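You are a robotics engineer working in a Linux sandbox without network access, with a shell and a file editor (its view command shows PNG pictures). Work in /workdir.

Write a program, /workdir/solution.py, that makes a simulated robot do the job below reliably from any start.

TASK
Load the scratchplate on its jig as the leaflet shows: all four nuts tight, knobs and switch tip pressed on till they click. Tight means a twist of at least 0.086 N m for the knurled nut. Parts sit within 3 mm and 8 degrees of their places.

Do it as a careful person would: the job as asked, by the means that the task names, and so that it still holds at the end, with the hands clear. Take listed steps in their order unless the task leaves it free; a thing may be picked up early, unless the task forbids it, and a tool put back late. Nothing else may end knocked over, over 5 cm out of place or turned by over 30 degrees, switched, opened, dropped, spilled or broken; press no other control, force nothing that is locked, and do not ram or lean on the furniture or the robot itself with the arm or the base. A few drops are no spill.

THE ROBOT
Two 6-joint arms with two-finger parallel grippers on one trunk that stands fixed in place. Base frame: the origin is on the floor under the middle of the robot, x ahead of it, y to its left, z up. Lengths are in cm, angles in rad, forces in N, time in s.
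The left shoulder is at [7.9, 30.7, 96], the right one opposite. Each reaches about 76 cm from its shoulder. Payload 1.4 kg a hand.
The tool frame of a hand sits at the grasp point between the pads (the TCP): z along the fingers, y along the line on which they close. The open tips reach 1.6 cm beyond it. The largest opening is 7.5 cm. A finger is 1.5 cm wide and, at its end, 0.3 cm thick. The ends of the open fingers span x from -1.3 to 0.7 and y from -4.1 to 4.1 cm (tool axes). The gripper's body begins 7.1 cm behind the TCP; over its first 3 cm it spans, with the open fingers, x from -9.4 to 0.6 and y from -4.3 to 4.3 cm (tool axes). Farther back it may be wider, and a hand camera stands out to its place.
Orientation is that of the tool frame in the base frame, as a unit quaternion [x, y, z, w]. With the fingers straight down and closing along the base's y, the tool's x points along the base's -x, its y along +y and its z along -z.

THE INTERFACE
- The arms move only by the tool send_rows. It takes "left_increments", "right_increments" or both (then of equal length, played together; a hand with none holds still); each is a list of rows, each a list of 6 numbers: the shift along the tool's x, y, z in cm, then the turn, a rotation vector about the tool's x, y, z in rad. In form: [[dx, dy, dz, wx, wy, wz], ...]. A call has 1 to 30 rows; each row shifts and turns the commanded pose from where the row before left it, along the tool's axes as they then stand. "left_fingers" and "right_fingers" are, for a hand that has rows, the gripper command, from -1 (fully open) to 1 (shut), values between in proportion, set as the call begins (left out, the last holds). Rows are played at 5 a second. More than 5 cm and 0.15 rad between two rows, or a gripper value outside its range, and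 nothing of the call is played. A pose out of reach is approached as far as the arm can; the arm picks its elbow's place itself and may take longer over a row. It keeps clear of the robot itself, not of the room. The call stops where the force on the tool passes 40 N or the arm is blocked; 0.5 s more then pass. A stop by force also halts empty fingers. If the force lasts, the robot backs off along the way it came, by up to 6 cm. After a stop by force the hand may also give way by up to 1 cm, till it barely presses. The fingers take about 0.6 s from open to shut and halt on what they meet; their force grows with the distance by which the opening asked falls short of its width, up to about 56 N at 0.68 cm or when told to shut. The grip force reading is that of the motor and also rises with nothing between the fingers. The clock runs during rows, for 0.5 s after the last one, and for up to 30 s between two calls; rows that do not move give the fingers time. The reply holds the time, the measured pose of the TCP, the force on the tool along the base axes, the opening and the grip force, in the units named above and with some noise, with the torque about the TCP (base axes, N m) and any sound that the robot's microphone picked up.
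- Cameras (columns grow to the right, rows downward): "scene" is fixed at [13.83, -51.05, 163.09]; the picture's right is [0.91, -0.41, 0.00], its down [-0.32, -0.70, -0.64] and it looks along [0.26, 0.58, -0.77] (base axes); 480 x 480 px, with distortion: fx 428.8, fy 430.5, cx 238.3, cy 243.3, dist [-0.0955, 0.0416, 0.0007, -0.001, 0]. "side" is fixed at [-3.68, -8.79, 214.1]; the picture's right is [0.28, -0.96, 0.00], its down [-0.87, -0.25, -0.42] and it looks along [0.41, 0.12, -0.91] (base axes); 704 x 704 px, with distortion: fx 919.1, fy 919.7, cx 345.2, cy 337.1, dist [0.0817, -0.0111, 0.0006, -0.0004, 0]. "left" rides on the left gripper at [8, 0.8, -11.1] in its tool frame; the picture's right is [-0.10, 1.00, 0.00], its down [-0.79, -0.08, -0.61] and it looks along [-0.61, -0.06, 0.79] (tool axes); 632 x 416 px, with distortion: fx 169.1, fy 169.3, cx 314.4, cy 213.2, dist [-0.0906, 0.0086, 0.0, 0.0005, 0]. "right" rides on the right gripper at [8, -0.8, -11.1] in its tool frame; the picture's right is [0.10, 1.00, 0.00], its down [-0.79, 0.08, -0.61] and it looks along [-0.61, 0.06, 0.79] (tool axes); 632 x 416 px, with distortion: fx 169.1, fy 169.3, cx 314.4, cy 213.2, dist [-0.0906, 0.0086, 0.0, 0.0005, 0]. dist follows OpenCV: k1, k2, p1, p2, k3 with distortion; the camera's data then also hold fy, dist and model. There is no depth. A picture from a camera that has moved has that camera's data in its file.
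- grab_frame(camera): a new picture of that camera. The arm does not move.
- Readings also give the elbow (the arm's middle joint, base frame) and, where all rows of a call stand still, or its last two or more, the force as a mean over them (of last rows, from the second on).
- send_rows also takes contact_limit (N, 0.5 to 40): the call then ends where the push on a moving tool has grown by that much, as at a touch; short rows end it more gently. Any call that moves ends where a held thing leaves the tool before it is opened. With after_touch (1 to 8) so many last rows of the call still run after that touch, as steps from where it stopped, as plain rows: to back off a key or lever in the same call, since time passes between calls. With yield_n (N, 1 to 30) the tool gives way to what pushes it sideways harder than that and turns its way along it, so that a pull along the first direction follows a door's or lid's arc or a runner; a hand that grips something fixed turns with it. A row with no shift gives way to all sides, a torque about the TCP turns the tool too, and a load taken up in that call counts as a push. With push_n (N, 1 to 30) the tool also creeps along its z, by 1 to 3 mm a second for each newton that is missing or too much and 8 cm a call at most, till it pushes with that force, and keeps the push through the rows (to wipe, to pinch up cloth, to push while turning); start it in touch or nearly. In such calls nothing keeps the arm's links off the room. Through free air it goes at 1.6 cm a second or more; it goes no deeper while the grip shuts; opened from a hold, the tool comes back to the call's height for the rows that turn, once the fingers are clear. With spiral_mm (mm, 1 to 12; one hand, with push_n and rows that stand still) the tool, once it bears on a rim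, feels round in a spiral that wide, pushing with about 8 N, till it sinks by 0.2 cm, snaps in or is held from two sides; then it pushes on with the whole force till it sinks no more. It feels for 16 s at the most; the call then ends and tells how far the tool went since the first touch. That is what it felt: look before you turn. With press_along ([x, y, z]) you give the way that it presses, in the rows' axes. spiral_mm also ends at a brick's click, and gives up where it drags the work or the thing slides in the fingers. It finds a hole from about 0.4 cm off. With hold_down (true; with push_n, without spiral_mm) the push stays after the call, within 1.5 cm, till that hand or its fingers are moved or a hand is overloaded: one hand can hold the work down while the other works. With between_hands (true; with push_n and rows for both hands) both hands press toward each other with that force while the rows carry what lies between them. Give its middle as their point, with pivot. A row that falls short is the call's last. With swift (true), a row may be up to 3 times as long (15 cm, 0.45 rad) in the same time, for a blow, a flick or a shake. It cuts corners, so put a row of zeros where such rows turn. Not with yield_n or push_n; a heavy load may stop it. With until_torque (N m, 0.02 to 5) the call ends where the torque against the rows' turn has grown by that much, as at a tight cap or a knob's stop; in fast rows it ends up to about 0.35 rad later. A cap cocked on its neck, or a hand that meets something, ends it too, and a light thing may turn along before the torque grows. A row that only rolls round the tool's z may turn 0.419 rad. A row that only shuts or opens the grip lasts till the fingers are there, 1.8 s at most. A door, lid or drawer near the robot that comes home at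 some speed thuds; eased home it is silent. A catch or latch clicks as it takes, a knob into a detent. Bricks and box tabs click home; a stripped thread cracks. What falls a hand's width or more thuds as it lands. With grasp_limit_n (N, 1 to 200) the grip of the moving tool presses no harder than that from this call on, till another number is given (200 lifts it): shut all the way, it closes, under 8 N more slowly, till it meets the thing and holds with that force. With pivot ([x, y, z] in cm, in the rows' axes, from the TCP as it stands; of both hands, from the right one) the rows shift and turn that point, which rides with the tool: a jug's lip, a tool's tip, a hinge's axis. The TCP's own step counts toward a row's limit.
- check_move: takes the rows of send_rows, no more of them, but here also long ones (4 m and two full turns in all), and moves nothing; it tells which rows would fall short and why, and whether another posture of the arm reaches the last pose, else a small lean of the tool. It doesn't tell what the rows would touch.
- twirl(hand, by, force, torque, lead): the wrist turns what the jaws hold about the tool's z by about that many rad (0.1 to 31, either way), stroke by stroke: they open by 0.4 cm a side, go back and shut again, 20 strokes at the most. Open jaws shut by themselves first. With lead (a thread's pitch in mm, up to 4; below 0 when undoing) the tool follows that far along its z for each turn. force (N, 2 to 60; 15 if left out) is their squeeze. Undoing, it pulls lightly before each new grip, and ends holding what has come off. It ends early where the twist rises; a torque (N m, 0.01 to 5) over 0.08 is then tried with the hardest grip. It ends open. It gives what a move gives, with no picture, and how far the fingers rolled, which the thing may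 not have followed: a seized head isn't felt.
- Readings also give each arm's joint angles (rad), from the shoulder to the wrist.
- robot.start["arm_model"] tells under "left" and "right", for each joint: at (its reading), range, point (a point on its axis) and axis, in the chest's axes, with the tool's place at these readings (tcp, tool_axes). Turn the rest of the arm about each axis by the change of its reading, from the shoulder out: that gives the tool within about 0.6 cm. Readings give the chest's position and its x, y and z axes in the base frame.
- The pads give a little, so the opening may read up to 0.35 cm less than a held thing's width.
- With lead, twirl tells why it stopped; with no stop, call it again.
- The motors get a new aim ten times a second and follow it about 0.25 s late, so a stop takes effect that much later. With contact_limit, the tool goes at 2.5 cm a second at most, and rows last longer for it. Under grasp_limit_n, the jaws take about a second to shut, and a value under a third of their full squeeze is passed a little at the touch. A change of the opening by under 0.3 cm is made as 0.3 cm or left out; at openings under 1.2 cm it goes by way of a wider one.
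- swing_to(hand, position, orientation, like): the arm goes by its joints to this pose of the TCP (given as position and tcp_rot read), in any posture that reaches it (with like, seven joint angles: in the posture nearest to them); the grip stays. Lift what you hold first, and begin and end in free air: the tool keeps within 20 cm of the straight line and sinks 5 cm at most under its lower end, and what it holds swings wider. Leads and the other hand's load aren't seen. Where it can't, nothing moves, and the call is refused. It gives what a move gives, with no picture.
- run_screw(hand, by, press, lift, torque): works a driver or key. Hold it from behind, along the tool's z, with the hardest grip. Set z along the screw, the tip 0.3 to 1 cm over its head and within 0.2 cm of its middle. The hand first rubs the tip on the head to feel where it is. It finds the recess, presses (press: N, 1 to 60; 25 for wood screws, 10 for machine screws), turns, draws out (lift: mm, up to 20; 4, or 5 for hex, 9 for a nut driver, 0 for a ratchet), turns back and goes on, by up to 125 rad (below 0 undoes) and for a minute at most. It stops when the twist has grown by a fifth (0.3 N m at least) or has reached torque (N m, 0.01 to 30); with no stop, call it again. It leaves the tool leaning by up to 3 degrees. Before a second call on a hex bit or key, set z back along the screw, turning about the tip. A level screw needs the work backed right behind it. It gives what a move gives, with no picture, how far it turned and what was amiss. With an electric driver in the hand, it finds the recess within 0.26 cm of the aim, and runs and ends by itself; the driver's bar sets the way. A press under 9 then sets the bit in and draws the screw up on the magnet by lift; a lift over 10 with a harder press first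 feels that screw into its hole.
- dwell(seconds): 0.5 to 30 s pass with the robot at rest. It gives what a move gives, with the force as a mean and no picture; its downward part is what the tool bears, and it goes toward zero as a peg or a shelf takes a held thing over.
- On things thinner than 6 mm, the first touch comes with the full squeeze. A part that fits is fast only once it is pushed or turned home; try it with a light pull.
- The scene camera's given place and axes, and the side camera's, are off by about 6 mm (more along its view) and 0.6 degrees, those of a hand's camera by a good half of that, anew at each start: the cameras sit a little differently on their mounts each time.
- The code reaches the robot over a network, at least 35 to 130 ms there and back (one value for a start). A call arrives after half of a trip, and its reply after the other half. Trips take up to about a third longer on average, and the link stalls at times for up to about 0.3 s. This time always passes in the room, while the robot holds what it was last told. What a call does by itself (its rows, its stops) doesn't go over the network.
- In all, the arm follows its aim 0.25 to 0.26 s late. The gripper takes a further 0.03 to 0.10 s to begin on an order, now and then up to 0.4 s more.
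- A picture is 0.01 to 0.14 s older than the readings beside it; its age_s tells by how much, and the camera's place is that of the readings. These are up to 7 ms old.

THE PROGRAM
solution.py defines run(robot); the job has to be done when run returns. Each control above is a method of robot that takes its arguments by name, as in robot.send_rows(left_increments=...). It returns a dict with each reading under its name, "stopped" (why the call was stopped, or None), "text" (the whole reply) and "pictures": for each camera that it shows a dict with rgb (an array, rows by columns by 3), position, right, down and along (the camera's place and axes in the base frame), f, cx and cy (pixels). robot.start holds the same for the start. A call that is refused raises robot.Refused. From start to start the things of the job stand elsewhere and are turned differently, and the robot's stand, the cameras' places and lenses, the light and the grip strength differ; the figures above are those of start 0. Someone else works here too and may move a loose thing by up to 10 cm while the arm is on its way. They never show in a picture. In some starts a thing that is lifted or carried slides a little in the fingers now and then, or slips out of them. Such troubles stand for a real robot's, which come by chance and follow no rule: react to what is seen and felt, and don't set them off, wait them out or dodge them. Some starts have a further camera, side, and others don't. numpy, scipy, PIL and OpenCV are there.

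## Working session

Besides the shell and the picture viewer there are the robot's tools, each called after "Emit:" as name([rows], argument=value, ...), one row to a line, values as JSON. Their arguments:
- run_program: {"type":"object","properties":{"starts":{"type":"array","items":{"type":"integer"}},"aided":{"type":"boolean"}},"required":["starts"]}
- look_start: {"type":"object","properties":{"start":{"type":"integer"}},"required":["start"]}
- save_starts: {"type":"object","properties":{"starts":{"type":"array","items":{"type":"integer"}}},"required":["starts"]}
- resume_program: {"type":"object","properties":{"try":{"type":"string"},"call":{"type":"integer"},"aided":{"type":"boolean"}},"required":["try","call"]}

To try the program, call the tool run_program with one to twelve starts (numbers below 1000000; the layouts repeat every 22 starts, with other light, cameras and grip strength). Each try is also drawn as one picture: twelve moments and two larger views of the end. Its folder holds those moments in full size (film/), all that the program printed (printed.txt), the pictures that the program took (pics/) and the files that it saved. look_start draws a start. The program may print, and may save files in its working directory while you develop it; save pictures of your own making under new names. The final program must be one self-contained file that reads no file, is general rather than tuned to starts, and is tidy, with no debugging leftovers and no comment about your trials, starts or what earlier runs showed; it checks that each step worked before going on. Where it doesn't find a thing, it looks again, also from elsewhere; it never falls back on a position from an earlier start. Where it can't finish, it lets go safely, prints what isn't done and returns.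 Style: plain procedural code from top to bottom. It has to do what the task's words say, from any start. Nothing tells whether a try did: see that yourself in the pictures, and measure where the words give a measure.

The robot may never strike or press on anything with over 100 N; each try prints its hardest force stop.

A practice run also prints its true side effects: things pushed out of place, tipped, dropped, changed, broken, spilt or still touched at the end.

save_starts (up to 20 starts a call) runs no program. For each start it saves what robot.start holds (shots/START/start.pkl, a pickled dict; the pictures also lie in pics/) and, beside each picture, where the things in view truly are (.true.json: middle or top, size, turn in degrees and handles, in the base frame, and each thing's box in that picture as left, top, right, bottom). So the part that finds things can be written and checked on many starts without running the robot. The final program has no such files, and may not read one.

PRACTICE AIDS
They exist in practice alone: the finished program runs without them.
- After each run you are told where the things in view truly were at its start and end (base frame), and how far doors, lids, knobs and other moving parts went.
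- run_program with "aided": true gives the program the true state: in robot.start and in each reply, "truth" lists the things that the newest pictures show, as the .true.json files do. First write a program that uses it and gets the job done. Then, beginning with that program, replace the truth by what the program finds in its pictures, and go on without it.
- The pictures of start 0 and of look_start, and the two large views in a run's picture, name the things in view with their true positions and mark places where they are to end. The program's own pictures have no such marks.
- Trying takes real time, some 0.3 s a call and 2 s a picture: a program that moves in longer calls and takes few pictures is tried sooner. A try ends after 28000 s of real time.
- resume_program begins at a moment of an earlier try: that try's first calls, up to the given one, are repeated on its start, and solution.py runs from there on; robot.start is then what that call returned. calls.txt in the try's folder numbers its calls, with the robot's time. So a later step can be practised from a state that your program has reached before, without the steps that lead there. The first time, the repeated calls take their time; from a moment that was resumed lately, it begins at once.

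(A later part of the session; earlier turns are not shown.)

Emit:
run_program(starts=[210,211,212,213,214,215,216,217,218,219,220,221])

```text
start 210: the program ran to its end; ended at 1047 s after 518 calls; force stops 0; side effects: none; picture: runs/041_start210/film.png
truly, at the start (base frame, cm): single-coil pickup middle [47.2, 41.6, 75.0], turned -130.0 degrees; pickup cap middle [46.4, 26.3, 74.9], turned 111.0 degrees; single-coil pickup middle [46.2, 33.4, 75.0], turned -92.0 degrees; pickup cap middle [44.2, 19.5, 74.9], turned -66.0 degrees; single-coil pickup middle [53.6, 2.8, 75.0], turned 7.0 degrees; pickup cap middle [48.8, 11.2, 74.9], turned 177.0 degrees; toggle switch middle [53.8, -13.8, 76.5], turned -9.0 degrees; potentiometer middle [53.6, 27.1, 75.8], turned -162.0 degrees; potentiometer middle [49.0, -5.3, 75.8], turned 177.0 degrees; output jack middle [41.5, 12.8, 75.5], turned -76.0 degrees; tortoiseshell scratchplate middle [66.3, -2.5, 75.3], turned -94.0 degrees; knurled nut middle [44.1, 8.6, 75.5], turned -90.0 degrees; knurled nut middle [44.1, 4.8, 75.5], turned -90.0 degrees; knurled nut middle [44.1, 1.0, 75.5], turned -90.0 degrees; knurled nut middle [44.1, -2.8, 75.5], turned -90.0 degrees; dome knob middle [53.9, -6.7, 74.9], turned 101.0 degrees
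truly, at the end (base frame, cm): single-coil pickup middle [67.2, 24.4, 77.2], turned -90.0 degrees; pickup cap middle [67.3, 24.4, 77.4], turned 90.0 degrees; single-coil pickup middle [67.2, 30.0, 77.2], turned -90.0 degrees; pickup cap middle [67.2, 35.6, 77.4], turned -90.0 degrees; single-coil pickup middle [67.2, 35.5, 77.2], turned 90.0 degrees; pickup cap middle [67.3, 30.0, 77.4], turned -90.0 degrees; toggle switch middle [60.0, 32.8, 77.5], turned 90.0 degrees; potentiometer middle [59.6, 23.2, 77.9], turned -90.0 degrees; potentiometer middle [59.6, 28.0, 77.9], turned -90.0 degrees; output jack middle [61.2, 18.5, 76.9], turned -90.0 degrees; tortoiseshell scratchplate middle [64.9, 28.2, 77.7], turned -90.0 degrees; knurled nut middle [44.1, 8.6, 75.5], turned -90.0 degrees; knurled nut middle [44.1, 4.8, 75.5], turned -90.0 degrees; knurled nut middle [44.1, 1.0, 75.5], turned -90.0 degrees; knurled nut middle [44.1, -2.8, 75.5], turned -90.0 degrees; dome knob middle [53.9, -6.7, 74.9], turned 101.0 degrees
Stopped because the plate does not go down. Not done: plate, nut, nut, nut, nut, tip, knob, knob.

start 211: the program ran to its end; ended at 1859 s after 889 calls; force stops 0; side effects: none; picture: runs/041_start211/film.png
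truly, at the start (base frame, cm): single-coil pickup middle [52.6, 36.7, 75.0], turned 174.0 degrees; pickup cap middle [43.4, 37.0, 74.9], turned -143.0 degrees; single-coil pickup middle [50.4, 12.3, 75.0], turned -89.0 degrees; pickup cap middle [49.8, 28.4, 74.9], turned 91.0 degrees; single-coil pickup middle [47.5, 22.1, 75.0], turned 60.0 degrees; pickup cap middle [41.9, 11.0, 74.9], turned -24.0 degrees; toggle switch middle [50.3, 3.9, 76.5], turned 32.0 degrees; potentiometer middle [40.0, 2.9, 75.8], turned 4.0 degrees; potentiometer middle [51.5, -8.7, 75.8], turned 7.0 degrees; output jack middle [54.1, -20.0, 75.5], turned -134.0 degrees; tortoiseshell scratchplate middle [66.6, -7.7, 75.3], turned -88.0 degrees; knurled nut middle [44.1, 3.6, 75.5], turned -90.0 degrees; knurled nut middle [44.1, -0.2, 75.5], turned -90.0 degrees; knurled nut middle [44.1, -4.0, 75.5], turned -90.0 degrees; knurled nut middle [44.1, -7.8, 75.5], turned -90.0 degrees; dome knob middle [39.7, -9.5, 74.9], turned -79.0 degrees
truly, at the end (base frame, cm): single-coil pickup middle [67.2, 24.9, 77.2], turned 90.0 degrees; pickup cap middle [67.2, 19.3, 77.4], turned 90.0 degrees; single-coil pickup middle [67.2, 30.6, 77.2], turned -90.0 degrees; pickup cap middle [67.2, 30.5, 77.4], turned 90.0 degrees; pickup cap middle [67.2, 24.9, 77.4], turned 90.0 degrees; toggle switch middle [59.9, 27.8, 77.5], turned 89.0 degrees; potentiometer middle [59.5, 23.0, 77.9], turned -91.0 degrees; potentiometer middle [59.6, 18.2, 77.9], turned -90.0 degrees; output jack middle [61.1, 13.4, 76.9], turned -91.0 degrees; tortoiseshell scratchplate middle [64.7, 23.2, 77.7], turned -90.0 degrees; knurled nut middle [59.9, 23.0, 78.1], turned -61.0 degrees; knurled nut middle [59.9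, 27.8, 78.1], turned -53.0 degrees; knurled nut middle [59.9, 18.2, 78.1], turned -124.0 degrees; knurled nut middle [61.1, 13.4, 78.1], turned -140.0 degrees; dome knob middle [59.9, 23.0, 79.4], turned -78.0 degrees; dome knob middle [59.9, 18.2, 79.4], turned -53.0 degrees
The scratchplate is loaded.

start 212: the program ran to its end; ended at 1501 s after 661 calls; force stops 0; side effects: none; picture: runs/041_start212/film.png
truly, at the start (base frame, cm): single-coil pickup middle [39.5, 39.1, 75.0], turned 118.0 degrees; pickup cap middle [37.3, 20.7, 74.9], turned -101.0 degrees; single-coil pickup middle [30.4, 39.3, 75.0], turned 176.0 degrees; pickup cap middle [38.7, 13.4, 74.9], turned -96.0 degrees; single-coil pickup middle [38.5, 28.6, 75.0], turned -79.0 degrees; pickup cap middle [40.9, 7.2, 74.9], turned -70.0 degrees; toggle switch middle [44.6, -6.6, 76.5], turned -110.0 degrees; potentiometer middle [38.8, -0.9, 75.8], turned 82.0 degrees; potentiometer middle [38.5, -6.0, 75.8], turned -122.0 degrees; output jack middle [44.0, -11.6, 75.5], turned 98.0 degrees; tortoiseshell scratchplate middle [56.5, -7.6, 75.3], turned -92.0 degrees; knurled nut middle [34.1, 3.6, 75.5], turned -90.0 degrees; knurled nut middle [34.1, -0.2, 75.5], turned -90.0 degrees; knurled nut middle [34.1, -4.0, 75.5], turned -90.0 degrees; knurled nut middle [34.1, -7.8, 75.5], turned -90.0 degrees; dome knob middle [38.7, -16.0, 74.9], turned -75.0 degrees
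truly, at the end (base frame, cm): single-coil pickup middle [57.2, 19.3, 77.2], turned 90.0 degrees; pickup cap middle [57.2, 24.9, 77.4], turned -90.0 degrees; single-coil pickup middle [57.2, 25.0, 77.2], turned 89.0 degrees; pickup cap middle [57.2, 30.5, 77.4], turned -90.0 degrees; single-coil pickup middle [57.2, 30.5, 77.2], turned -90.0 degrees; pickup cap middle [57.2, 19.3, 77.4], turned -90.0 degrees; toggle switch middle [49.9, 27.8, 77.5], turned -90.0 degrees; potentiometer middle [49.6, 18.2, 77.9], turned -92.0 degrees; potentiometer middle [49.5, 23.0, 77.9], turned -92.0 degrees; output jack middle [51.1, 13.5, 76.9], turned 88.0 degrees; tortoiseshell scratchplate middle [54.8, 23.2, 77.7], turned -90.0 degrees; knurled nut middle [49.9, 18.2, 78.1], turned -81.0 degrees; knurled nut middle [51.1, 13.5, 78.1], turned -177.0 degrees; knurled nut middle [49.9, 27.8, 78.1], turned 112.0 degrees; knurled nut middle [49.9, 23.0, 78.1], turned -113.0 degrees; dome knob middle [49.9, 23.0, 79.4], turned -75.0 degrees
The scratchplate is loaded.

start 213: the program ran to its end; ended at 1475 s after 700 calls; force stops 0; side effects: none; picture: runs/041_start213/film.png
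truly, at the start (base frame, cm): single-coil pickup middle [41.5, 36.4, 75.0], turned 108.0 degrees; pickup cap middle [38.3, 18.5, 74.9], turned 90.0 degrees; single-coil pickup middle [41.7, 28.6, 75.0], turned -84.0 degrees; pickup cap middle [41.2, 13.4, 74.9], turned -90.0 degrees; single-coil pickup middle [42.3, 23.8, 75.0], turned -90.0 degrees; pickup cap middle [55.6, 7.2, 74.9], turned -65.0 degrees; toggle switch middle [46.3, -12.8, 76.5], turned -130.0 degrees; potentiometer middle [43.3, 8.7, 75.8], turned 27.0 degrees; potentiometer middle [47.5, 2.4, 75.8], turned 167.0 degrees; output jack middle [47.9, -8.6, 75.5], turned -172.0 degrees; tortoiseshell scratchplate middle [59.8, -8.8, 75.3], turned -90.0 degrees; knurled nut middle [39.1, 3.6, 75.5], turned -90.0 degrees; knurled nut middle [39.1, -0.2, 75.5], turned -90.0 degrees; knurled nut middle [39.1, -4.0, 75.5], turned -90.0 degrees; knurled nut middle [39.1, -7.8, 75.5], turned -90.0 degrees; dome knob middle [47.7, 7.4, 74.9], turned -165.0 degrees
truly, at the end (base frame, cm): pickup cap middle [62.2, 25.1, 77.4], turned 90.0 degrees; single-coil pickup middle [62.2, 25.0, 77.2], turned -90.0 degrees; pickup cap middle [62.1, 30.6, 77.4], turned -89.0 degrees; single-coil pickup middle [62.2, 30.6, 77.2], turned -90.0 degrees; pickup cap middle [62.2, 19.4, 77.4], turned -90.0 degrees; toggle switch middle [55.0, 27.8, 77.5], turned -89.0 degrees; potentiometer middle [54.6, 18.2, 77.9], turned -91.0 degrees; potentiometer middle [54.6, 23.0, 77.9], turned -93.0 degrees; output jack middle [56.1, 13.5, 76.9], turned -91.0 degrees; tortoiseshell scratchplate middle [59.8, 23.3, 77.7], turned -90.0 degrees; knurled nut middle [55.0, 27.8, 78.1], turned -97.0 degrees; knurled nut middle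 [54.9, 22.9, 78.1], turned -77.0 degrees; knurled nut middle [54.9, 18.2, 78.1], turned -65.0 degrees; knurled nut middle [56.1, 13.5, 78.1], turned -133.0 degrees; dome knob middle [54.9, 22.9, 79.4], turned -164.0 degrees; dome knob middle [54.9, 18.2, 79.4], turned 42.0 degrees
The scratchplate is loaded.

start 214: the program ran to its end; ended at 1522 s after 712 calls; force stops 0; side effects: none; picture: runs/041_start214/film.png
truly, at the start (base frame, cm): single-coil pickup middle [39.7, 42.2, 75.0], turned -39.0 degrees; pickup cap middle [32.0, 39.7, 74.9], turned 7.0 degrees; single-coil pickup middle [39.4, 34.0, 75.0], turned -89.0 degrees; pickup cap middle [39.1, 18.2, 74.9], turned -91.0 degrees; single-coil pickup middle [34.7, 24.9, 75.0], turned -83.0 degrees; pickup cap middle [37.1, 14.7, 74.9], turned -89.0 degrees; toggle switch middle [30.7, 20.2, 76.5], turned -28.0 degrees; potentiometer middle [41.8, 5.5, 75.8], turned -79.0 degrees; potentiometer middle [43.4, -8.2, 75.8], turned 179.0 degrees; output jack middle [41.1, -14.6, 75.5], turned 118.0 degrees; tortoiseshell scratchplate middle [57.5, -2.9, 75.3], turned -92.0 degrees; knurled nut middle [34.1, 8.6, 75.5], turned -90.0 degrees; knurled nut middle [34.1, 4.8, 75.5], turned -90.0 degrees; knurled nut middle [34.1, 1.0, 75.5], turned -90.0 degrees; knurled nut middle [34.1, -2.8, 75.5], turned -90.0 degrees; dome knob middle [42.3, 23.1, 74.9], turned 1.0 degrees
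truly, at the end (base frame, cm): single-coil pickup middle [57.2, 24.4, 77.2], turned -90.0 degrees; pickup cap middle [57.2, 24.4, 77.4], turned -90.0 degrees; single-coil pickup middle [57.2, 30.0, 77.2], turned -90.0 degrees; pickup cap middle [57.2, 35.6, 77.4], turned -90.0 degrees; single-coil pickup middle [57.2, 35.6, 77.2], turned -90.0 degrees; pickup cap middle [57.2, 30.0, 77.4], turned -90.0 degrees; toggle switch middle [49.9, 32.8, 77.5], turned -93.0 degrees; potentiometer middle [49.6, 28.0, 77.9], turned -93.0 degrees; potentiometer middle [49.5, 23.2, 77.9], turned -90.0 degrees; output jack middle [51.1, 18.5, 76.9], turned 88.0 degrees; tortoiseshell scratchplate middle [54.8, 28.2, 77.7], turned -90.0 degrees; knurled nut middle [49.9, 32.8, 78.1], turned -65.0 degrees; knurled nut middle [49.9, 23.2, 78.1], turned -79.0 degrees; knurled nut middle [51.1, 18.5, 78.1], turned -107.0 degrees; knurled nut middle [49.9, 27.9, 78.1], turned -96.0 degrees; dome knob middle [49.9, 23.2, 79.4], turned 1.0 degrees
The scratchplate is loaded.

start 215: the program ran to its end; ended at 1428 s after 622 calls; force stops 0; side effects: none; picture: runs/041_start215/film.png
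truly, at the start (base frame, cm): single-coil pickup middle [35.6, 48.2, 75.0], turned 49.0 degrees; pickup cap middle [39.9, 32.6, 74.9], turned -80.0 degrees; single-coil pickup middle [41.5, 41.5, 75.0], turned -90.0 degrees; pickup cap middle [37.4, 25.2, 74.9], turned -78.0 degrees; single-coil pickup middle [36.9, 37.2, 75.0], turned -92.0 degrees; pickup cap middle [29.9, 29.2, 74.9], turned -2.0 degrees; toggle switch middle [56.1, 18.5, 76.5], turned -38.0 degrees; potentiometer middle [46.4, 17.0, 75.8], turned -25.0 degrees; potentiometer middle [41.1, -0.3, 75.8], turned -21.0 degrees; output jack middle [41.5, 6.2, 75.5], turned -8.0 degrees; tortoiseshell scratchplate middle [54.8, 1.2, 75.3], turned -90.0 degrees; knurled nut middle [34.1, 13.6, 75.5], turned -90.0 degrees; knurled nut middle [34.1, 9.8, 75.5], turned -90.0 degrees; knurled nut middle [34.1, 6.0, 75.5], turned -90.0 degrees; knurled nut middle [34.1, 2.2, 75.5], turned -90.0 degrees; dome knob middle [43.9, -8.2, 74.9], turned -5.0 degrees
truly, at the end (base frame, cm): single-coil pickup middle [57.2, 29.4, 77.2], turned 90.0 degrees; pickup cap middle [57.2, 40.6, 77.4], turned -90.0 degrees; single-coil pickup middle [57.2, 40.6, 77.2], turned -90.0 degrees; pickup cap middle [57.2, 35.0, 77.4], turned -90.0 degrees; single-coil pickup middle [57.2, 35.0, 77.2], turned -90.0 degrees; pickup cap middle [57.2, 29.4, 77.4], turned -90.0 degrees; toggle switch middle [49.9, 37.8, 77.5], turned 90.0 degrees; potentiometer middle [49.6, 28.2, 77.9], turned -91.0 degrees; output jack middle [51.1, 23.5, 76.9], turned -91.0 degrees; tortoiseshell scratchplate middle [54.8, 33.2, 77.7], turned -90.0 degrees; knurled nut middle [49.9, 37.8, 78.1], turned -69.0 degrees; knurled nut middle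 [49.9, 28.1, 78.1], turned -75.0 degrees; knurled nut middle [49.9, 33.0, 78.1], turned -79.0 degrees; knurled nut middle [51.1, 23.5, 78.1], turned -143.0 degrees; dome knob middle [49.9, 28.1, 79.4], turned -5.0 degrees; dome knob middle [49.9, 33.0, 79.4], turned -71.0 degrees
The scratchplate is loaded.

start 216: the program ran to its end; ended at 1418 s after 625 calls; force stops 0; side effects: none; picture: runs/041_start216/film.png
truly, at the start (base frame, cm): single-coil pickup middle [17.4, 45.9, 75.0], turned 83.0 degrees; pickup cap middle [9.6, 52.9, 74.9], turned -146.0 degrees; single-coil pickup middle [15.2, 63.7, 75.0], turned 134.0 degrees; pickup cap middle [25.6, 40.7, 74.9], turned -40.0 degrees; single-coil pickup middle [30.5, 45.5, 75.0], turned -133.0 degrees; pickup cap middle [29.8, 36.3, 74.9], turned -50.0 degrees; toggle switch middle [38.4, 40.3, 76.5], turned 92.0 degrees; potentiometer middle [47.4, 49.8, 75.8], turned 8.0 degrees; potentiometer middle [49.4, 24.2, 75.8], turned -38.0 degrees; output jack middle [41.7, 29.4, 75.5], turned -61.0 degrees; tortoiseshell scratchplate middle [61.2, 39.5, 75.3], turned -37.0 degrees; knurled nut middle [32.2, 30.2, 75.5], turned -45.0 degrees; knurled nut middle [34.9, 27.5, 75.5], turned -45.0 degrees; knurled nut middle [37.5, 24.8, 75.5], turned -45.0 degrees; knurled nut middle [40.2, 22.1, 75.5], turned -45.0 degrees; dome knob middle [42.7, 13.0, 74.9], turned 129.0 degrees
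truly, at the end (base frame, cm): single-coil pickup middle [37.3, 57.7, 77.2], turned -45.0 degrees; pickup cap middle [37.3, 57.8, 77.4], turned 135.0 degrees; single-coil pickup middle [33.4, 61.7, 77.2], turned 135.0 degrees; pickup cap middle [33.3, 61.7, 77.4], turned -45.0 degrees; single-coil pickup middle [29.4, 65.6, 77.2], turned -45.0 degrees; pickup cap middle [29.4, 65.7, 77.4], turned -45.0 degrees; toggle switch middle [26.2, 58.5, 77.5], turned 132.0 degrees; potentiometer middle [32.8, 51.4, 77.9], turned -48.0 degrees; output jack middle [37.2, 49.2, 76.9], turned -48.0 degrees; tortoiseshell scratchplate middle [32.9, 58.8, 77.7], turned -45.0 degrees; knurled nut middle [29.7, 55.1, 78.1], turned -22.0 degrees; knurled nut middle [37.2, 49.2, 78.1], turned -48.0 degrees; knurled nut middle [33.1, 51.7, 78.1], turned -22.0 degrees; knurled nut middle [26.2, 58.5, 78.1], turned -14.0 degrees; dome knob middle [33.1, 51.7, 79.4], turned 129.0 degrees; dome knob middle [29.7, 55.1, 79.4], turned 134.0 degrees
The scratchplate is loaded.

start 217: the program ran to its end; ended at 2036 s after 1027 calls; force stops 0; side effects: none; picture: runs/041_start217/film.png
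truly, at the start (base frame, cm): single-coil pickup middle [42.3, 30.8, 75.0], turned 71.0 degrees; pickup cap middle [44.1, 19.7, 74.9], turned -82.0 degrees; single-coil pickup middle [44.9, 38.1, 75.0], turned 96.0 degrees; pickup cap middle [44.1, 14.1, 74.9], turned -90.0 degrees; single-coil pickup middle [40.8, 24.1, 75.0], turned -90.0 degrees; pickup cap middle [40.3, 9.4, 74.9], turned -114.0 degrees; toggle switch middle [54.3, 8.6, 76.5], turned 103.0 degrees; potentiometer middle [35.4, 17.7, 75.8], turned 154.0 degrees; potentiometer middle [45.8, -16.5, 75.8], turned -32.0 degrees; output jack middle [35.6, 2.0, 75.5], turned -174.0 degrees; tortoiseshell scratchplate middle [59.8, -8.8, 75.3], turned -90.0 degrees; knurled nut middle [39.1, 3.6, 75.5], turned -90.0 degrees; knurled nut middle [39.1, -0.2, 75.5], turned -90.0 degrees; knurled nut middle [39.1, -4.0, 75.5], turned -90.0 degrees; knurled nut middle [39.1, -7.8, 75.5], turned -90.0 degrees; dome knob middle [36.6, -19.1, 74.9], turned 160.0 degrees
truly, at the end (base frame, cm): single-coil pickup middle [62.2, 30.6, 77.2], turned 90.0 degrees; pickup cap middle [62.2, 19.4, 77.4], turned -90.0 degrees; single-coil pickup middle [62.2, 19.4, 77.2], turned 90.0 degrees; pickup cap middle [62.1, 30.6, 77.4], turned -90.0 degrees; single-coil pickup middle [62.2, 25.0, 77.2], turned -90.0 degrees; pickup cap middle [62.2, 25.0, 77.4], turned -90.0 degrees; toggle switch middle [54.9, 27.8, 77.5], turned -90.0 degrees; potentiometer middle [54.5, 23.0, 77.9], turned -92.0 degrees; potentiometer middle [54.5, 18.2, 77.9], turned -92.0 degrees; output jack middle [56.2, 13.5, 76.9], turned -90.0 degrees; tortoiseshell scratchplate middle [59.8, 23.3, 77.7], turned -90.0 degrees; knurled nut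 middle [54.9, 27.8, 78.1], turned -91.0 degrees; knurled nut middle [54.9, 22.9, 78.1], turned -69.0 degrees; knurled nut middle [54.9, 18.1, 78.1], turned -73.0 degrees; knurled nut middle [56.2, 13.5, 78.1], turned -118.0 degrees; dome knob middle [36.6, -19.1, 74.9], turned 160.0 degrees
                                                                                    ^^^^^^^^^^^^^^^^^^^^^^^^^^^^^^^^^^^^
RuntimeError: dev time limit

start 218: the program ran to its end; ended at 1640 s after 746 calls; force stops 0; side effects: none; picture: runs/041_start218/film.png
truly, at the start (base frame, cm): single-coil pickup middle [53.1, 44.2, 75.0], turned -101.0 degrees; pickup cap middle [48.4, 23.0, 74.9], turned -79.0 degrees; single-coil pickup middle [46.2, 33.7, 75.0], turned -93.0 degrees; pickup cap middle [45.1, 18.2, 74.9], turned -87.0 degrees; single-coil pickup middle [47.3, 28.6, 75.0], turned -102.0 degrees; pickup cap middle [47.5, 14.1, 74.9], turned -92.0 degrees; toggle switch middle [58.5, 11.8, 76.5], turned -78.0 degrees; potentiometer middle [50.4, 8.1, 75.8], turned -21.0 degrees; potentiometer middle [48.6, 0.9, 75.8], turned -106.0 degrees; output jack middle [50.9, -14.0, 75.5], turned -15.0 degrees; tortoiseshell scratchplate middle [62.9, -3.2, 75.3], turned -90.0 degrees; knurled nut middle [44.1, 8.6, 75.5], turned -90.0 degrees; knurled nut middle [44.1, 4.8, 75.5], turned -90.0 degrees; knurled nut middle [44.1, 1.0, 75.5], turned -90.0 degrees; knurled nut middle [44.1, -2.8, 75.5], turned -90.0 degrees; dome knob middle [46.8, -13.9, 74.9], turned -67.0 degrees
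truly, at the end (base frame, cm): single-coil pickup middle [67.2, 24.4, 77.2], turned 90.0 degrees; pickup cap middle [67.1, 30.0, 77.4], turned -90.0 degrees; single-coil pickup middle [67.2, 35.6, 77.2], turned -90.0 degrees; pickup cap middle [67.2, 24.4, 77.4], turned -90.0 degrees; single-coil pickup middle [67.2, 30.0, 77.2], turned -90.0 degrees; pickup cap middle [67.1, 35.6, 77.4], turned -89.0 degrees; toggle switch middle [59.9, 32.7, 77.5], turned -90.0 degrees; potentiometer middle [59.6, 23.2, 77.9], turned -92.0 degrees; potentiometer middle [59.6, 28.0, 77.9], turned -89.0 degrees; output jack middle [61.1, 18.5, 76.9], turned 89.0 degrees; tortoiseshell scratchplate middle [64.7, 28.2, 77.7], turned -90.0 degrees; knurled nut middle [59.9, 32.7, 78.1], turned -73.0 degrees; knurled nut middle [59.9, 28.0, 78.1], turned -57.0 degrees; knurled nut middle [59.9, 23.1, 78.1], turned -92.0 degrees; knurled nut middle [61.1, 18.5, 78.1], turned -112.0 degrees; dome knob middle [59.9, 23.1, 79.4], turned -67.0 degrees
The scratchplate is loaded.

start 219: the program ran to its end; ended at 1622 s after 710 calls; force stops 0; side effects: none; picture: runs/041_start219/film.png
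truly, at the start (base frame, cm): single-coil pickup middle [49.0, 38.7, 75.0], turned 83.0 degrees; pickup cap middle [36.0, 35.1, 74.9], turned -175.0 degrees; single-coil pickup middle [46.2, 29.2, 75.0], turned -98.0 degrees; pickup cap middle [39.7, 18.5, 74.9], turned 127.0 degrees; single-coil pickup middle [42.3, 23.8, 75.0], turned -90.0 degrees; pickup cap middle [38.4, 10.7, 74.9], turned -15.0 degrees; toggle switch middle [46.7, -5.9, 76.5], turned -81.0 degrees; potentiometer middle [47.4, -18.9, 75.8], turned 28.0 degrees; potentiometer middle [41.2, -20.3, 75.8], turned 91.0 degrees; output jack middle [46.9, 16.2, 75.5], turned 149.0 degrees; tortoiseshell scratchplate middle [59.8, -8.8, 75.3], turned -90.0 degrees; knurled nut middle [39.1, 3.6, 75.5], turned -90.0 degrees; knurled nut middle [39.1, -0.2, 75.5], turned -90.0 degrees; knurled nut middle [39.1, -4.0, 75.5], turned -90.0 degrees; knurled nut middle [39.1, -7.8, 75.5], turned -90.0 degrees; dome knob middle [52.2, 7.3, 74.9], turned -40.0 degrees
truly, at the end (base frame, cm): single-coil pickup middle [62.2, 19.4, 77.2], turned 90.0 degrees; pickup cap middle [62.2, 19.5, 77.4], turned 90.0 degrees; single-coil pickup middle [62.2, 30.6, 77.2], turned -90.0 degrees; pickup cap middle [62.2, 25.0, 77.4], turned 90.0 degrees; single-coil pickup middle [62.2, 25.0, 77.2], turned -90.0 degrees; pickup cap middle [62.1, 30.6, 77.4], turned 91.0 degrees; toggle switch middle [54.9, 27.8, 77.5], turned -89.0 degrees; potentiometer middle [54.6, 23.0, 77.9], turned -91.0 degrees; potentiometer middle [54.5, 18.2, 77.9], turned -91.0 degrees; output jack middle [56.1, 13.5, 76.9], turned 88.0 degrees; tortoiseshell scratchplate middle [59.8, 23.3, 77.7], turned -90.0 degrees; knurled nut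 middle [54.9, 27.8, 78.1], turned -115.0 degrees; knurled nut middle [54.9, 23.0, 78.1], turned -109.0 degrees; knurled nut middle [54.9, 18.2, 78.1], turned -88.0 degrees; knurled nut middle [56.1, 13.5, 78.1], turned -126.0 degrees; dome knob middle [54.9, 18.2, 79.4], turned -40.0 degrees
The scratchplate is loaded.

start 220: the program ran to its end; ended at 1606 s after 705 calls; force stops 0; side effects: none; picture: runs/041_start220/film.png
truly, at the start (base frame, cm): single-coil pickup middle [38.9, 47.7, 75.0], turned -37.0 degrees; pickup cap middle [41.1, 28.5, 74.9], turned -99.0 degrees; single-coil pickup middle [42.5, 39.0, 75.0], turned -104.0 degrees; pickup cap middle [39.8, 21.6, 74.9], turned 75.0 degrees; single-coil pickup middle [42.1, 33.4, 75.0], turned -90.0 degrees; pickup cap middle [49.3, 24.5, 74.9], turned 7.0 degrees; toggle switch middle [54.9, 17.8, 76.5], turned -1.0 degrees; potentiometer middle [45.4, 5.1, 75.8], turned 20.0 degrees; potentiometer middle [45.3, -3.5, 75.8], turned 79.0 degrees; output jack middle [48.1, 12.9, 75.5], turned 170.0 degrees; tortoiseshell scratchplate middle [59.8, 1.2, 75.3], turned -90.0 degrees; knurled nut middle [39.1, 13.6, 75.5], turned -90.0 degrees; knurled nut middle [39.1, 9.8, 75.5], turned -90.0 degrees; knurled nut middle [39.1, 6.0, 75.5], turned -90.0 degrees; knurled nut middle [39.1, 2.2, 75.5], turned -90.0 degrees; dome knob middle [43.5, -8.3, 74.9], turned -59.0 degrees
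truly, at the end (base frame, cm): single-coil pickup middle [62.2, 29.4, 77.2], turned -90.0 degrees; pickup cap middle [62.2, 35.0, 77.4], turned -90.0 degrees; single-coil pickup middle [62.2, 40.6, 77.2], turned -90.0 degrees; pickup cap middle [62.2, 40.6, 77.4], turned 90.0 degrees; single-coil pickup middle [62.2, 35.0, 77.2], turned -90.0 degrees; pickup cap middle [62.2, 29.4, 77.4], turned -90.0 degrees; toggle switch middle [54.9, 37.8, 77.5], turned 89.0 degrees; potentiometer middle [54.6, 33.0, 77.9], turned -90.0 degrees; potentiometer middle [54.6, 28.1, 77.9], turned -92.0 degrees; output jack middle [56.1, 23.5, 76.9], turned -92.0 degrees; tortoiseshell scratchplate middle [59.8, 33.3, 77.7], turned -90.0 degrees; knurled nut middle [54.9, 37.8, 78.1], turned -65.0 degrees; knurled nut middle [56.1, 23.5, 78.1], turned -96.0 degrees; knurled nut middle [54.9, 28.1, 78.1], turned -74.0 degrees; knurled nut middle [55.0, 33.0, 78.1], turned -63.0 degrees; dome knob middle [54.9, 28.1, 79.4], turned -59.0 degrees
The scratchplate is loaded.

start 221: the program ran to its end; ended at 1980 s after 923 calls; force stops 0; side effects: none; picture: runs/041_start221/film.png
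truly, at the start (base frame, cm): single-coil pickup middle [48.8, 32.6, 75.0], turned -69.0 degrees; pickup cap middle [43.8, 20.3, 74.9], turned -93.0 degrees; single-coil pickup middle [64.0, 40.6, 75.0], turned -89.0 degrees; pickup cap middle [56.0, 6.5, 74.9], turned 99.0 degrees; single-coil pickup middle [47.8, 14.7, 75.0], turned -95.0 degrees; pickup cap middle [46.0, 9.3, 74.9], turned -88.0 degrees; toggle switch middle [53.8, -9.5, 76.5], turned 54.0 degrees; potentiometer middle [51.9, -18.9, 75.8], turned 113.0 degrees; potentiometer middle [51.9, -3.5, 75.8], turned 4.0 degrees; output jack middle [40.4, -1.8, 75.5], turned -152.0 degrees; tortoiseshell scratchplate middle [64.8, -8.8, 75.3], turned -90.0 degrees; knurled nut middle [44.1, 3.6, 75.5], turned -90.0 degrees; knurled nut middle [44.1, -0.2, 75.5], turned -90.0 degrees; knurled nut middle [44.1, -4.0, 75.5], turned -90.0 degrees; knurled nut middle [44.1, -7.8, 75.5], turned -90.0 degrees; dome knob middle [53.5, 1.7, 74.9], turned -177.0 degrees
truly, at the end (base frame, cm): pickup cap middle [67.2, 19.4, 77.4], turned -90.0 degrees; single-coil pickup middle [67.2, 19.4, 77.2], turned -90.0 degrees; pickup cap middle [67.2, 25.1, 77.4], turned 90.0 degrees; single-coil pickup middle [67.2, 25.0, 77.2], turned -90.0 degrees; pickup cap middle [67.1, 30.6, 77.4], turned -90.0 degrees; toggle switch middle [59.9, 27.8, 77.5], turned 88.0 degrees; potentiometer middle [59.6, 18.2, 77.9], turned -93.0 degrees; potentiometer middle [59.6, 23.0, 77.9], turned -92.0 degrees; output jack middle [61.1, 13.5, 76.9], turned -92.0 degrees; tortoiseshell scratchplate middle [64.7, 23.3, 77.7], turned -90.0 degrees; knurled nut middle [59.9, 23.0, 78.1], turned -95.0 degrees; knurled nut middle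 [59.9, 27.8, 78.1], turned 7.0 degrees; knurled nut middle [59.9, 18.2, 78.1], turned -74.0 degrees; knurled nut middle [61.1, 13.5, 78.1], turned -170.0 degrees; dome knob middle [59.9, 18.2, 79.4], turned -177.0 degrees; dome knob middle [59.9, 23.0, 79.4], turned 73.0 degrees
The scratchplate is loaded.
```

```bash
cd /workdir && grep -n "CK" runs/041_start210/out.txt | cut -c1-80; awk '/CK switch/{f=1} f' runs/041_start210/out.txt | cut -c1-200 | grep -v "peck" | head -120
```

```text
16:[67 115s] CK pickup [ 0.147 -0.035  0.114 -0.001 -0.008  0.002]
66:[150 264s] CK pickup [ 0.226 -0.019  0.202 -0.004 -0.006  0.005]
110:[220 417s] CK pickup [ 0.223 -0.099  0.296  0.001 -0.013 -0.001]
130:[255 485s] CK cap [ 0.021 -0.089  0.118  0.001 -0.005  0.003]
151:[289 555s] CK cap [ 0.011 -0.02   0.095  0.    -0.003  0.002]
164:[311 595s] CK cap [ 0.021 -0.04   0.094  0.    -0.003  0.001]
187:[344 658s] CK pot [ 0.065 -0.08   0.121  0.001 -0.004  0.002]
199:[362 690s] CK pot [ 0.035 -0.1    0.111 -0.002 -0.004  0.002]
211:[381 722s] CK jack [ 0.07  -0.058  0.092  0.001 -0.003  0.003]
224:[401 763s] CK switch [ 0.092 -0.033  0.105  0.005 -0.003 -0.001]
[401 763s] CK switch [ 0.092 -0.033  0.105  0.005 -0.003 -0.001]
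[401 763s] plan plate left True -2.966
[402 769s] pick plate left [-0.064  0.9   -0.   ]
[403 769s]   fit 0.607 0.33 [ 0.108 -0.022  0.     0.    -0.     0.001] (46, 67)
[405 773s]   lag [-0.17   0.048 -0.197 -0.006  0.005 -0.003] width 3.5 3.68 54.9 None
[406 773s]   held [ 0.246 -0.017  0.047  0.002  0.003  0.002] (42, 66)
[409 781s]   plate 0.539 [-0.162  0.013  6.803] [6.774 6.771 6.768 6.899] [ 0.001 -0.112  0.002] (146, 161) None
[412 785s]   plate 0.53 [-0.05  -0.057  6.187] [6.147 6.152 6.157 6.291] [-0.001 -0.108  0.   ] (116, 133) None
[414 788s]   plate 0.587 [ 0.013 -0.053  5.127] [5.1   5.096 5.091 5.22 ] [ 0.001 -0.111  0.005] (69, 93) None
[417 792s]   plate 0.627 [-0.042 -0.052  4.742] [4.72  4.713 4.705 4.83 ] [ 0.002 -0.11   0.001] (57, 68) None
[419 796s]   plate 0.619 [0.318 0.066 4.657] [4.618 4.628 4.638 4.746] [-0.003 -0.083 -0.013] (46, 55) None
[421 804s]   plate 0.597 [-0.147 -0.086  3.971] [3.937 3.938 3.938 4.07 ] [ 0.001 -0.109  0.023] (43, 61) None
[428 816s]   laid 0.591 [-0.034 -0.011  0.427 -0.003 -0.052 -0.002] [0.161 0.177 0.194 0.272 0.532 0.551 0.569] None
[431 827s]     knead [-2.4  2. ] 0.25 -0.196 [0.041 0.006 0.198]
[435 833s]   laid 0.562 [-0.011 -0.058  0.324  0.002 -0.044  0.008] [0.118 0.111 0.105 0.151 0.444 0.437 0.429] None
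[438 845s]     knead [2.5 2. ] 0.4 -0.342 [0.189 0.05  0.336]
[442 852s]   laid 0.617 [ 0.057 -0.053  0.28  -0.003 -0.046  0.001] [0.043 0.059 0.075 0.146 0.37  0.389 0.408] None
[445 864s]     knead [-2.4 -3.6] 0.55 -0.155 [0.143 0.048 0.154]
[448 867s]   laid 0.503 [-0.009 -0.063  0.233 -0.003 -0.055 -0.006] [-0.044 -0.029 -0.015  0.065  0.347  0.364  0.38 ] None
[451 879s]     knead [-2.4  2. ] 0.25 -0.097 [0.009 0.006 0.096]
[454 882s]   laid 0.568 [ 0.033 -0.07   0.273  0.001 -0.045 -0.002] [0.059 0.056 0.052 0.103 0.392 0.388 0.384] None
[457 894s]     knead [2.5 2. ] 0.4 -0.298 [0.137 0.011 0.299]
[461 901s]   laid 0.617 [ 0.101 -0.065  0.246 -0.004 -0.047 -0.003] [0.    0.021 0.042 0.118 0.331 0.355 0.379] None
[465 914s]     knead [-2.4 -3.6] 0.55 -0.098 [-0.166  0.001  0.103]
[468 917s]   laid 0.587 [ 0.055 -0.072  0.251 -0.003 -0.05  -0.002] [-0.002  0.011  0.024  0.097  0.355  0.37   0.385] None
[471 929s]     knead [-2.4  2. ] 0.25 -0.068 [ 0.093 -0.025  0.069]
[474 932s]   laid 0.604 [ 0.067 -0.031  0.26  -0.001 -0.046 -0.003] [0.034 0.04  0.047 0.108 0.364 0.371 0.379] None
[477 944s]     knead [2.5 2. ] 0.4 -0.156 [0.178 0.038 0.157]
[480 948s]   laid 0.556 [-0.041 -0.031  0.27  -0.003 -0.052 -0.001] [0.005 0.021 0.036 0.114 0.376 0.394 0.412] None
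[483 959s]     knead [-2.4 -3.6] 0.55 -0.106 [ 0.082 -0.01   0.104]
[486 963s]   laid 0.577 [-0.071 -0.002  0.251 -0.005 -0.056 -0.003] [-0.037 -0.016  0.006  0.093  0.357  0.381  0.406] None
[489 975s]     knead [-2.4  2. ] 0.25 -0.136 [ 0.08  -0.025  0.137]
[492 978s]   laid 0.619 [ 0.008  0.003  0.241 -0.001 -0.048 -0.004] [0.005 0.008 0.011 0.072 0.357 0.36  0.364] None
[495 990s]     knead [2.5 2. ] 0.4 -0.299 [ 0.232 -0.005  0.297]
[499 996s]   laid 0.577 [ 0.007 -0.012  0.281  0.001 -0.046 -0.001] [0.064 0.058 0.053 0.104 0.405 0.399 0.393] None
[502 1008s]     knead [-2.4 -3.6] 0.55 -0.096 [ 0.075 -0.055  0.092]
[505 1011s]   laid 0.61 [ 0.051 -0.018  0.282 -0.002 -0.045  0.002] [0.059 0.068 0.077 0.14  0.379 0.389 0.4  ] None
[508 1023s]     knead [-2.4  2. ] 0.25 -0.148 [0.114 0.023 0.145]
[511 1026s]   laid 0.58 [ 0.054 -0.017  0.271 -0.003 -0.051 -0.001] [0.013 0.028 0.044 0.12  0.373 0.391 0.41 ] None
[514 1038s]     knead [2.5 2. ] 0.4 -0.278 [0.261 0.04  0.279]
[518 1047s] real 1392.996 cpu 85.707 rss 269
```

View /workdir/runs/041_start210/film.png

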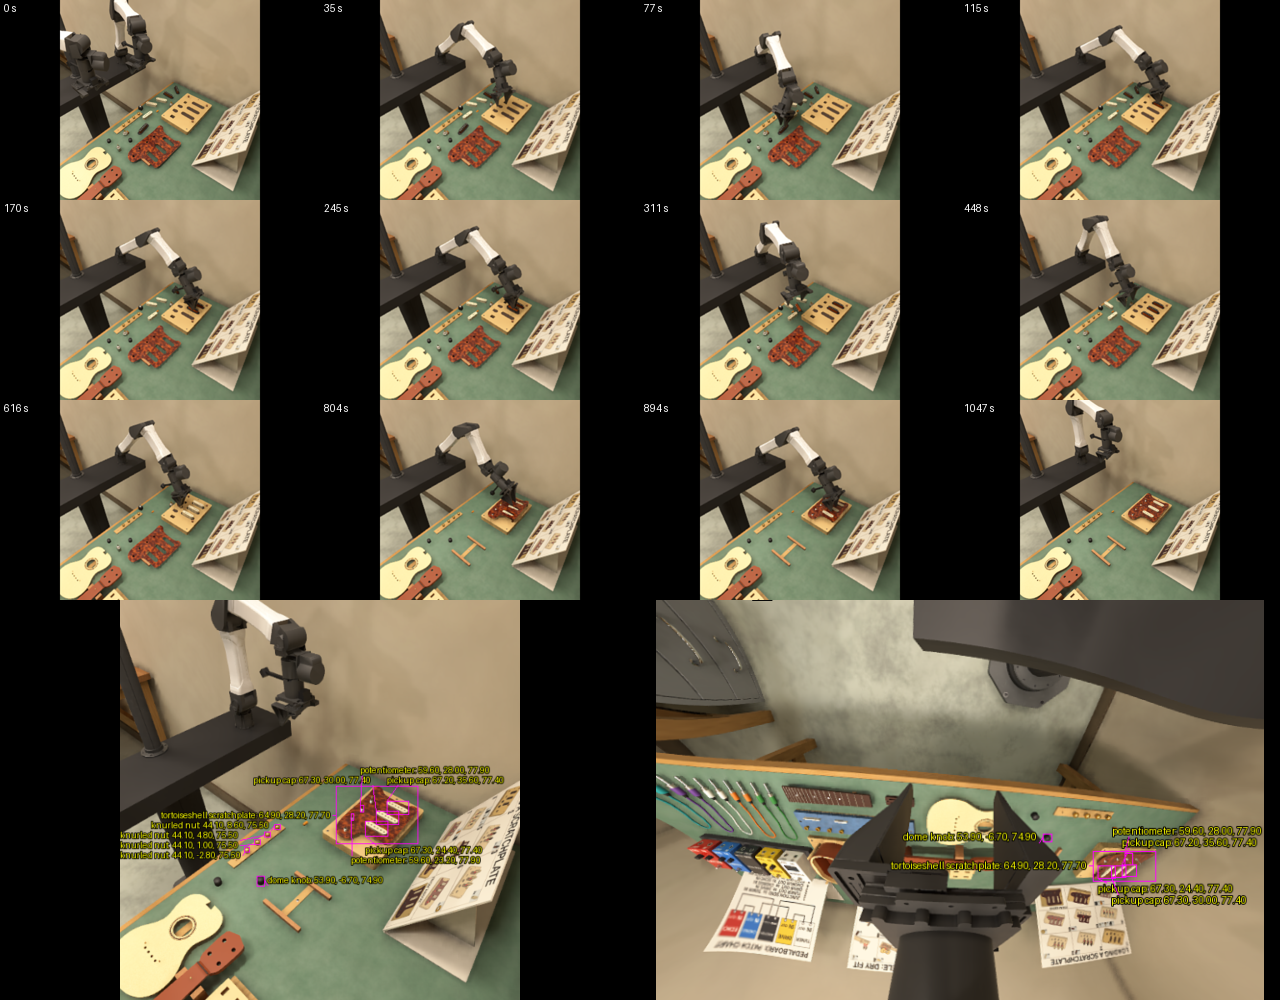

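```bash
cd /workdir && cat dev/off.py; grep -n "def fit_plate" -A48 src/c_parts.py
```

```text
import sys,pickle,glob,os,json
_src=''.join(open(f).read() for f in sorted(glob.glob('/workdir/src/[a-y]_*.py')))
exec(compile(_src,'SRC','exec'))
def note(*w): print(*w)
def tr(p): return None
def agree(): return None
np.set_printoptions(precision=3,suppress=True,linewidth=200)
def views(run,calls=None):
    if os.path.exists(f'/workdir/runs/{run}/views.pks'):
        V=[];f=open(f'/workdir/runs/{run}/views.pks','rb')
        try:
            while 1: V.append(pickle.load(f))
        except (EOFError,pickle.UnpicklingError): pass
    else: V=pickle.load(open(f'/workdir/runs/{run}/views.pkl','rb'))
    if calls is not None: V=[v for v in V if v['call'] in calls]
    for v in V: v['soft']=cv2.GaussianBlur(v['rgb'].astype(np.float32),(0,0),0.7)
    return V
def load_state(run):
    state.clear(); state.update(pickle.load(open(f'/workdir/runs/{run}/state.pkl','rb')))
def sheet(ims,n,path='/workdir/v/a.png'):
    H=max(i.shape[0] for i in ims);W=max(i.shape[1] for i in ims)
    ims=[np.pad(i,((0,H-i.shape[0]),(0,W-i.shape[1]),(0,0))) for i in ims]
    while len(ims)%n: ims.append(np.zeros_like(ims[0]))
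    cv2.imwrite(path,np.clip(np.vstack([np.hstack(ims[i:i+n]) for i in range(0,len(ims),n)]),0,255)[:,:,::-1].astype(np.uint8))
def zoom(v,p,size=6,N=300,gain=1.0,lines=()):
    """virtual pinhole, upright, aimed at bench point p; size cm across"""
    c=v['pose'][:3,3];p=np.array(p,float);z=(p-c)/norm(p-c);x=np.cross(z,[0,0,1.]);x/=norm(x);y=np.cross(z,x)
    g=(np.arange(N)-N/2+.5)*size/N
    P=p+g[None,:,None]*x+g[:,None,None]*y
    im=np.clip(sample(v['rgb'].astype('f4'),pixels(v,P))*gain,0,255).astype(np.uint8).copy()
    for L,col in lines:
        d=np.asarray(L,float)-c;k=norm(p-c)/(d@z);uv=np.c_[d@x*k,d@y*k]*N/size+N/2-.5
        cv2.polylines(im,[np.round(uv*16).astype(np.int32)],True,col,1,cv2.LINE_AA,4)
    return im
def label(im,t):
    cv2.putText(im,str(t),(3,14),0,0.45,(255,255,0),1,cv2.LINE_AA);return im
def old_views(run):
    V=views(run)
    for v in V: v['pose']=shift(0,0,0.2)@v['pose']
    return V
def top(v,z,x0,x1,y0,y1,s,gain=1.):
    im,ok=from_above(v,z,np.arange(x1,x0,-1/s),np.arange(y1,y0,-1/s)); return np.clip(im*ok[...,None]*gain,0,255).astype('u1')
def grid(im,x1,y1,s,step):
    im=im.copy()
    for x in np.arange(np.floor(x1/step)*step,x1-im.shape[0]/s,-step):
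        r=int(round((x1-x)*s)); im[r:r+1,::4]=255; cv2.putText(im,'%g'%x,(0,r-1),0,0.35,(255,255,0),1)
    for y in np.arange(np.floor(y1/step)*step,y1-im.shape[1]/s,-step):
        c=int(round((y1-y)*s)); im[::4,c:c+1]=255; cv2.putText(im,'%g'%y,(c+1,10),0,0.35,(255,255,0),1)
    return im
def zoom_fit(v,shape,pose,size=6,N=300,gain=1.3,others=(),at=None):
    rows=shown_edges(v,shape,pose,others)
    p=apply(pose,[0,0,0 if isinstance(shape,np.ndarray) else max(s['top'] for s in shape)/2]) if at is None else np.array(at,float)
    im=zoom(v,p,size,N,gain)
    c=v['pose'][:3,3];z=(p-c)/norm(p-c);x=np.cross(z,[0,0,1.]);x/=norm(x);y=np.cross(z,x)
    d=apply(pose,rows[:,0])-c;k=norm(p-c)/(d@z);uv=np.c_[d@x*k,d@y*k]*N/size+N/2-.5
    for q in uv: cv2.circle(im,tuple(np.round(q*16).astype(int)),14,(255,0,255),-1,cv2.LINE_AA,4)
    return im
YAW0={'pickup':90,'cap':90,'switch':90,'pot':90,'jack':90,'nut':0,'knob':0}
NAME={'coil':'pickup','pickup cap':'cap','switch':'switch','potent':'pot','jack':'jack','nut':'nut','knob':'knob','plate':'plate'}
def truths(v,run=None):
    out=[]
    T=v['truth'] if run is None else [t for w in run for t in (w['truth'] or [])]
    for t in {tuple(t['centre']):t for t in T}.values():
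        k=[b for a,b in NAME.items() if a in t['name']][0]
        out.append((k,inv(v['bench'])@flat(t['centre'][0],t['centre'][1],rad(t['yaw']+90),t['foot_top_z'][0])))
    return out
def show(v,k=1,extra=()):
    im=cv2.resize(v['rgb'],None,fx=k,fy=k,interpolation=cv2.INTER_CUBIC).copy()
    cs,_=cv2.findContours(cv2.resize(v['hidden'],None,fx=k,fy=k),cv2.RETR_LIST,cv2.CHAIN_APPROX_NONE);cv2.drawContours(im,cs,-1,(0,255,255),1)
    for pts,col in [(JIG_EDGES[:,0],(255,0,255))]+list(extra):
        for q in pixels(v,pts)[apply(inv(v['pose']),pts)[:,2]>1]: cv2.circle(im,tuple(np.round(((q+.5)*k-.5)*16).astype(int)),10,col,-1,cv2.LINE_AA,4)
    return im
def plot(series,W=420,H=300,title=''):
    """series: list of (x,y)"""
    im=np.full((H,W,3),30,np.uint8);X=np.concatenate([np.ravel(s[0]) for s in series]);Y=np.concatenate([np.ravel(s[1]) for s in series])
    x0,x1,y0,y1=X.min(),X.max()+1e-9,Y.min(),Y.max()+1e-9
    f=lambda x,y:np.c_[10+(np.asarray(x)-x0)/(x1-x0)*(W-20),H-10-(np.asarray(y)-y0)/(y1-y0)*(H-40)]
    for L in (([x0,x1],[0,0]),([0,0],[y0,y1])): cv2.polylines(im,[f(*L).astype(np.int32)],False,(90,90,90))
    for s,c in zip(series,[(255,80,80),(80,255,80),(100,150,255),(255,255,0),(255,0,255),(0,255,255)]*5):
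        P=f(s[0],s[1]);cv2.polylines(im,[(P*16).astype(np.int32)],False,c,1,cv2.LINE_AA,4)
        for p in P: cv2.circle(im,tuple((p*16).astype(int)),24,c,-1,cv2.LINE_AA,4)
    return label(im,'%s x %.3g..%.3g y %.3g..%.3g'%(title,x0,x1,y0,y1))
KN={'pickup':'coil','cap':'cap','pot':'potent','switch':'toggle','jack':'jack','nut':'nut','knob':'knob','plate':'plate'}
def true_bench(run):
    st=pickle.load(open('/workdir/shots/%d/start.pkl'%(int(run.split('start')[1])%22),'rb'))
    import re
    T=json.load(open(glob.glob('/workdir/shots/%d/pics/*scene.true.json'%(int(run.split('start')[1])%22))[0]))
    T=T if isinstance(T,list) else T['things']
    n=np.array([t['centre'] for t in T if 'nut' in t['name']]);y=rad([t for t in T if 'nut' in t['name']][0]['yaw']+90)
    return flat(*n.mean(0)[:2],y,74)@shift(20.7,25.1)
OFF={'pot':0.35}
def true_of(v,part,B):
    """upright truth pose nearest to a part"""
    kind=part['kind'];T=[t for t in v['truth'] or [] if KN.get(kind,'zz') in t['name']]
    if not T: return None
    t=min(T,key=lambda t:norm(apply(inv(B),t['centre'])[:2]-part['pose'][:2,3]))
    P=inv(B)@flat(t['centre'][0],t['centre'][1],rad(t['yaw']+90),t['foot_top_z'][0])@shift(OFF.get(kind,0),0)
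    if kind not in('pot','plate') and abs(wrap(yaw_of(P)-yaw_of(part['pose'])))>1.6: P=P@turn(2,np.pi)
    return P
def held_of(v): return [p for p,h in zip(v['parts'],v['held']) if h][0]
578:def fit_plate(views, pose, pivot):
579-    """The plate's pose near a guess, from which it may have slid and tipped about a frame, and how well its edges fit."""
580-    shape, others = SHAPES["plate"], solids([part for part in state["parts"] if part["kind"] != "plate"])
581-
582-    def edge_on(guess):  # all its edges then fall on one line, which fits any straight edge in the picture
583-        return abs(apply(inv(guess), views[0]["pose"][:3, 3])[2] - PLATE_THICKNESS / 2) < 0.6
584-
585-    def refined(guess):
586-        for spans in ((4, 3), (2, 1.5, 1.5)):
587-            guess, fit = fit_pose(views, shape, guess, np.array([0.3, 0.3, 0.4, 0.05, 0.05, 0.03]), others, None, spans)
588-        return (pose, 0.0) if edge_on(guess) else (guess, fit)
589-
590-    best = refined(pose)
591-    if best[1] < 0.5:
592-        x, y, z = (grid.ravel() for grid in np.meshgrid(np.linspace(-1.4, 1.4, 15), (-0.2, 0, 0.2), np.linspace(-1.4, 1.4, 15)))
593-        groups = [pivot @ shift(x, y, z) @ turn(1, pitch) @ turn(0, roll) @ inv(pivot) @ pose
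594-                  for pitch in np.linspace(-0.54, 0.54, 37) for roll in (np.linspace(-0.16, 0.16, 9) if abs(pitch) < 0.25 else (0,))]
595-        groups = [group[abs(apply(inv(group), views[0]["pose"][:3, 3])[:, 2]) > 0.8] for group in groups]
596-        guesses = [search_pose(views, shape, group, others) for group in groups if len(group)]
597-        found = max((refined(guess) for guess, _ in sorted(guesses, key=lambda guess: -guess[1])[:6]), key=lambda fit: fit[1])
598-        if found[1] > best[1] + 0.08:
599-            return found
600-    return best
601-
602-
603-def fallen_plate(views, pose):
604-    """Like fit_plate for a plate that may lie anyhow near a pose; it is first caught by its colour, in a narrowing search."""
605-    points, _, outward = SHAPES["plate"][::2].transpose(1, 0, 2)
606-    sides, draw = np.vstack([points - 0.6 * outward, points + 0.6 * outward]), np.random.default_rng(0)
607-    layers = [np.where(view["hidden"], np.float32(0.4), likeness(tints(view), "shell")) for view in views]
608-    middle, spread = to_six(pose), np.array([3.0, 3.0, 2.0, 0.15, 0.15, 0.25])
609-    for _ in range(22):
610-        sixes = middle + spread * draw.standard_normal((300, 6))
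611-        poses = np.array([to_pose(six) for six in sixes])
612-        values = sum(sample(layer, spots_at(view, poses, sides), cv2.INTER_LINEAR) for view, layer in zip(views, layers))
613-        best = sixes[np.argsort(values[:, len(points):].sum(1) - values[:, :len(points)].sum(1))[:25]]
614-        middle, spread = best.mean(0), 0.5 * spread + 0.6 * best.std(0)
615-    return fit_plate(views, to_pose(middle), to_pose(middle))
616-
617-
618-def overlap(kind, pose, part):
619-    """Whether a kind at a pose would stand where another part is."""
620-    points = apply(inv(part["pose"]) @ pose, [corners(solid).mean(0) for solid in bodies(kind)])
621-    return any((points @ solid["planes"][:-2, :3].T + solid["planes"][:-2, 3]).max(1).min() < 0.3
622-               for solid in bodies(part["kind"]))
623-
624-
625-def along_strip(views, strip):
626-    """The places on the strip whose edges look most like a nut."""
```

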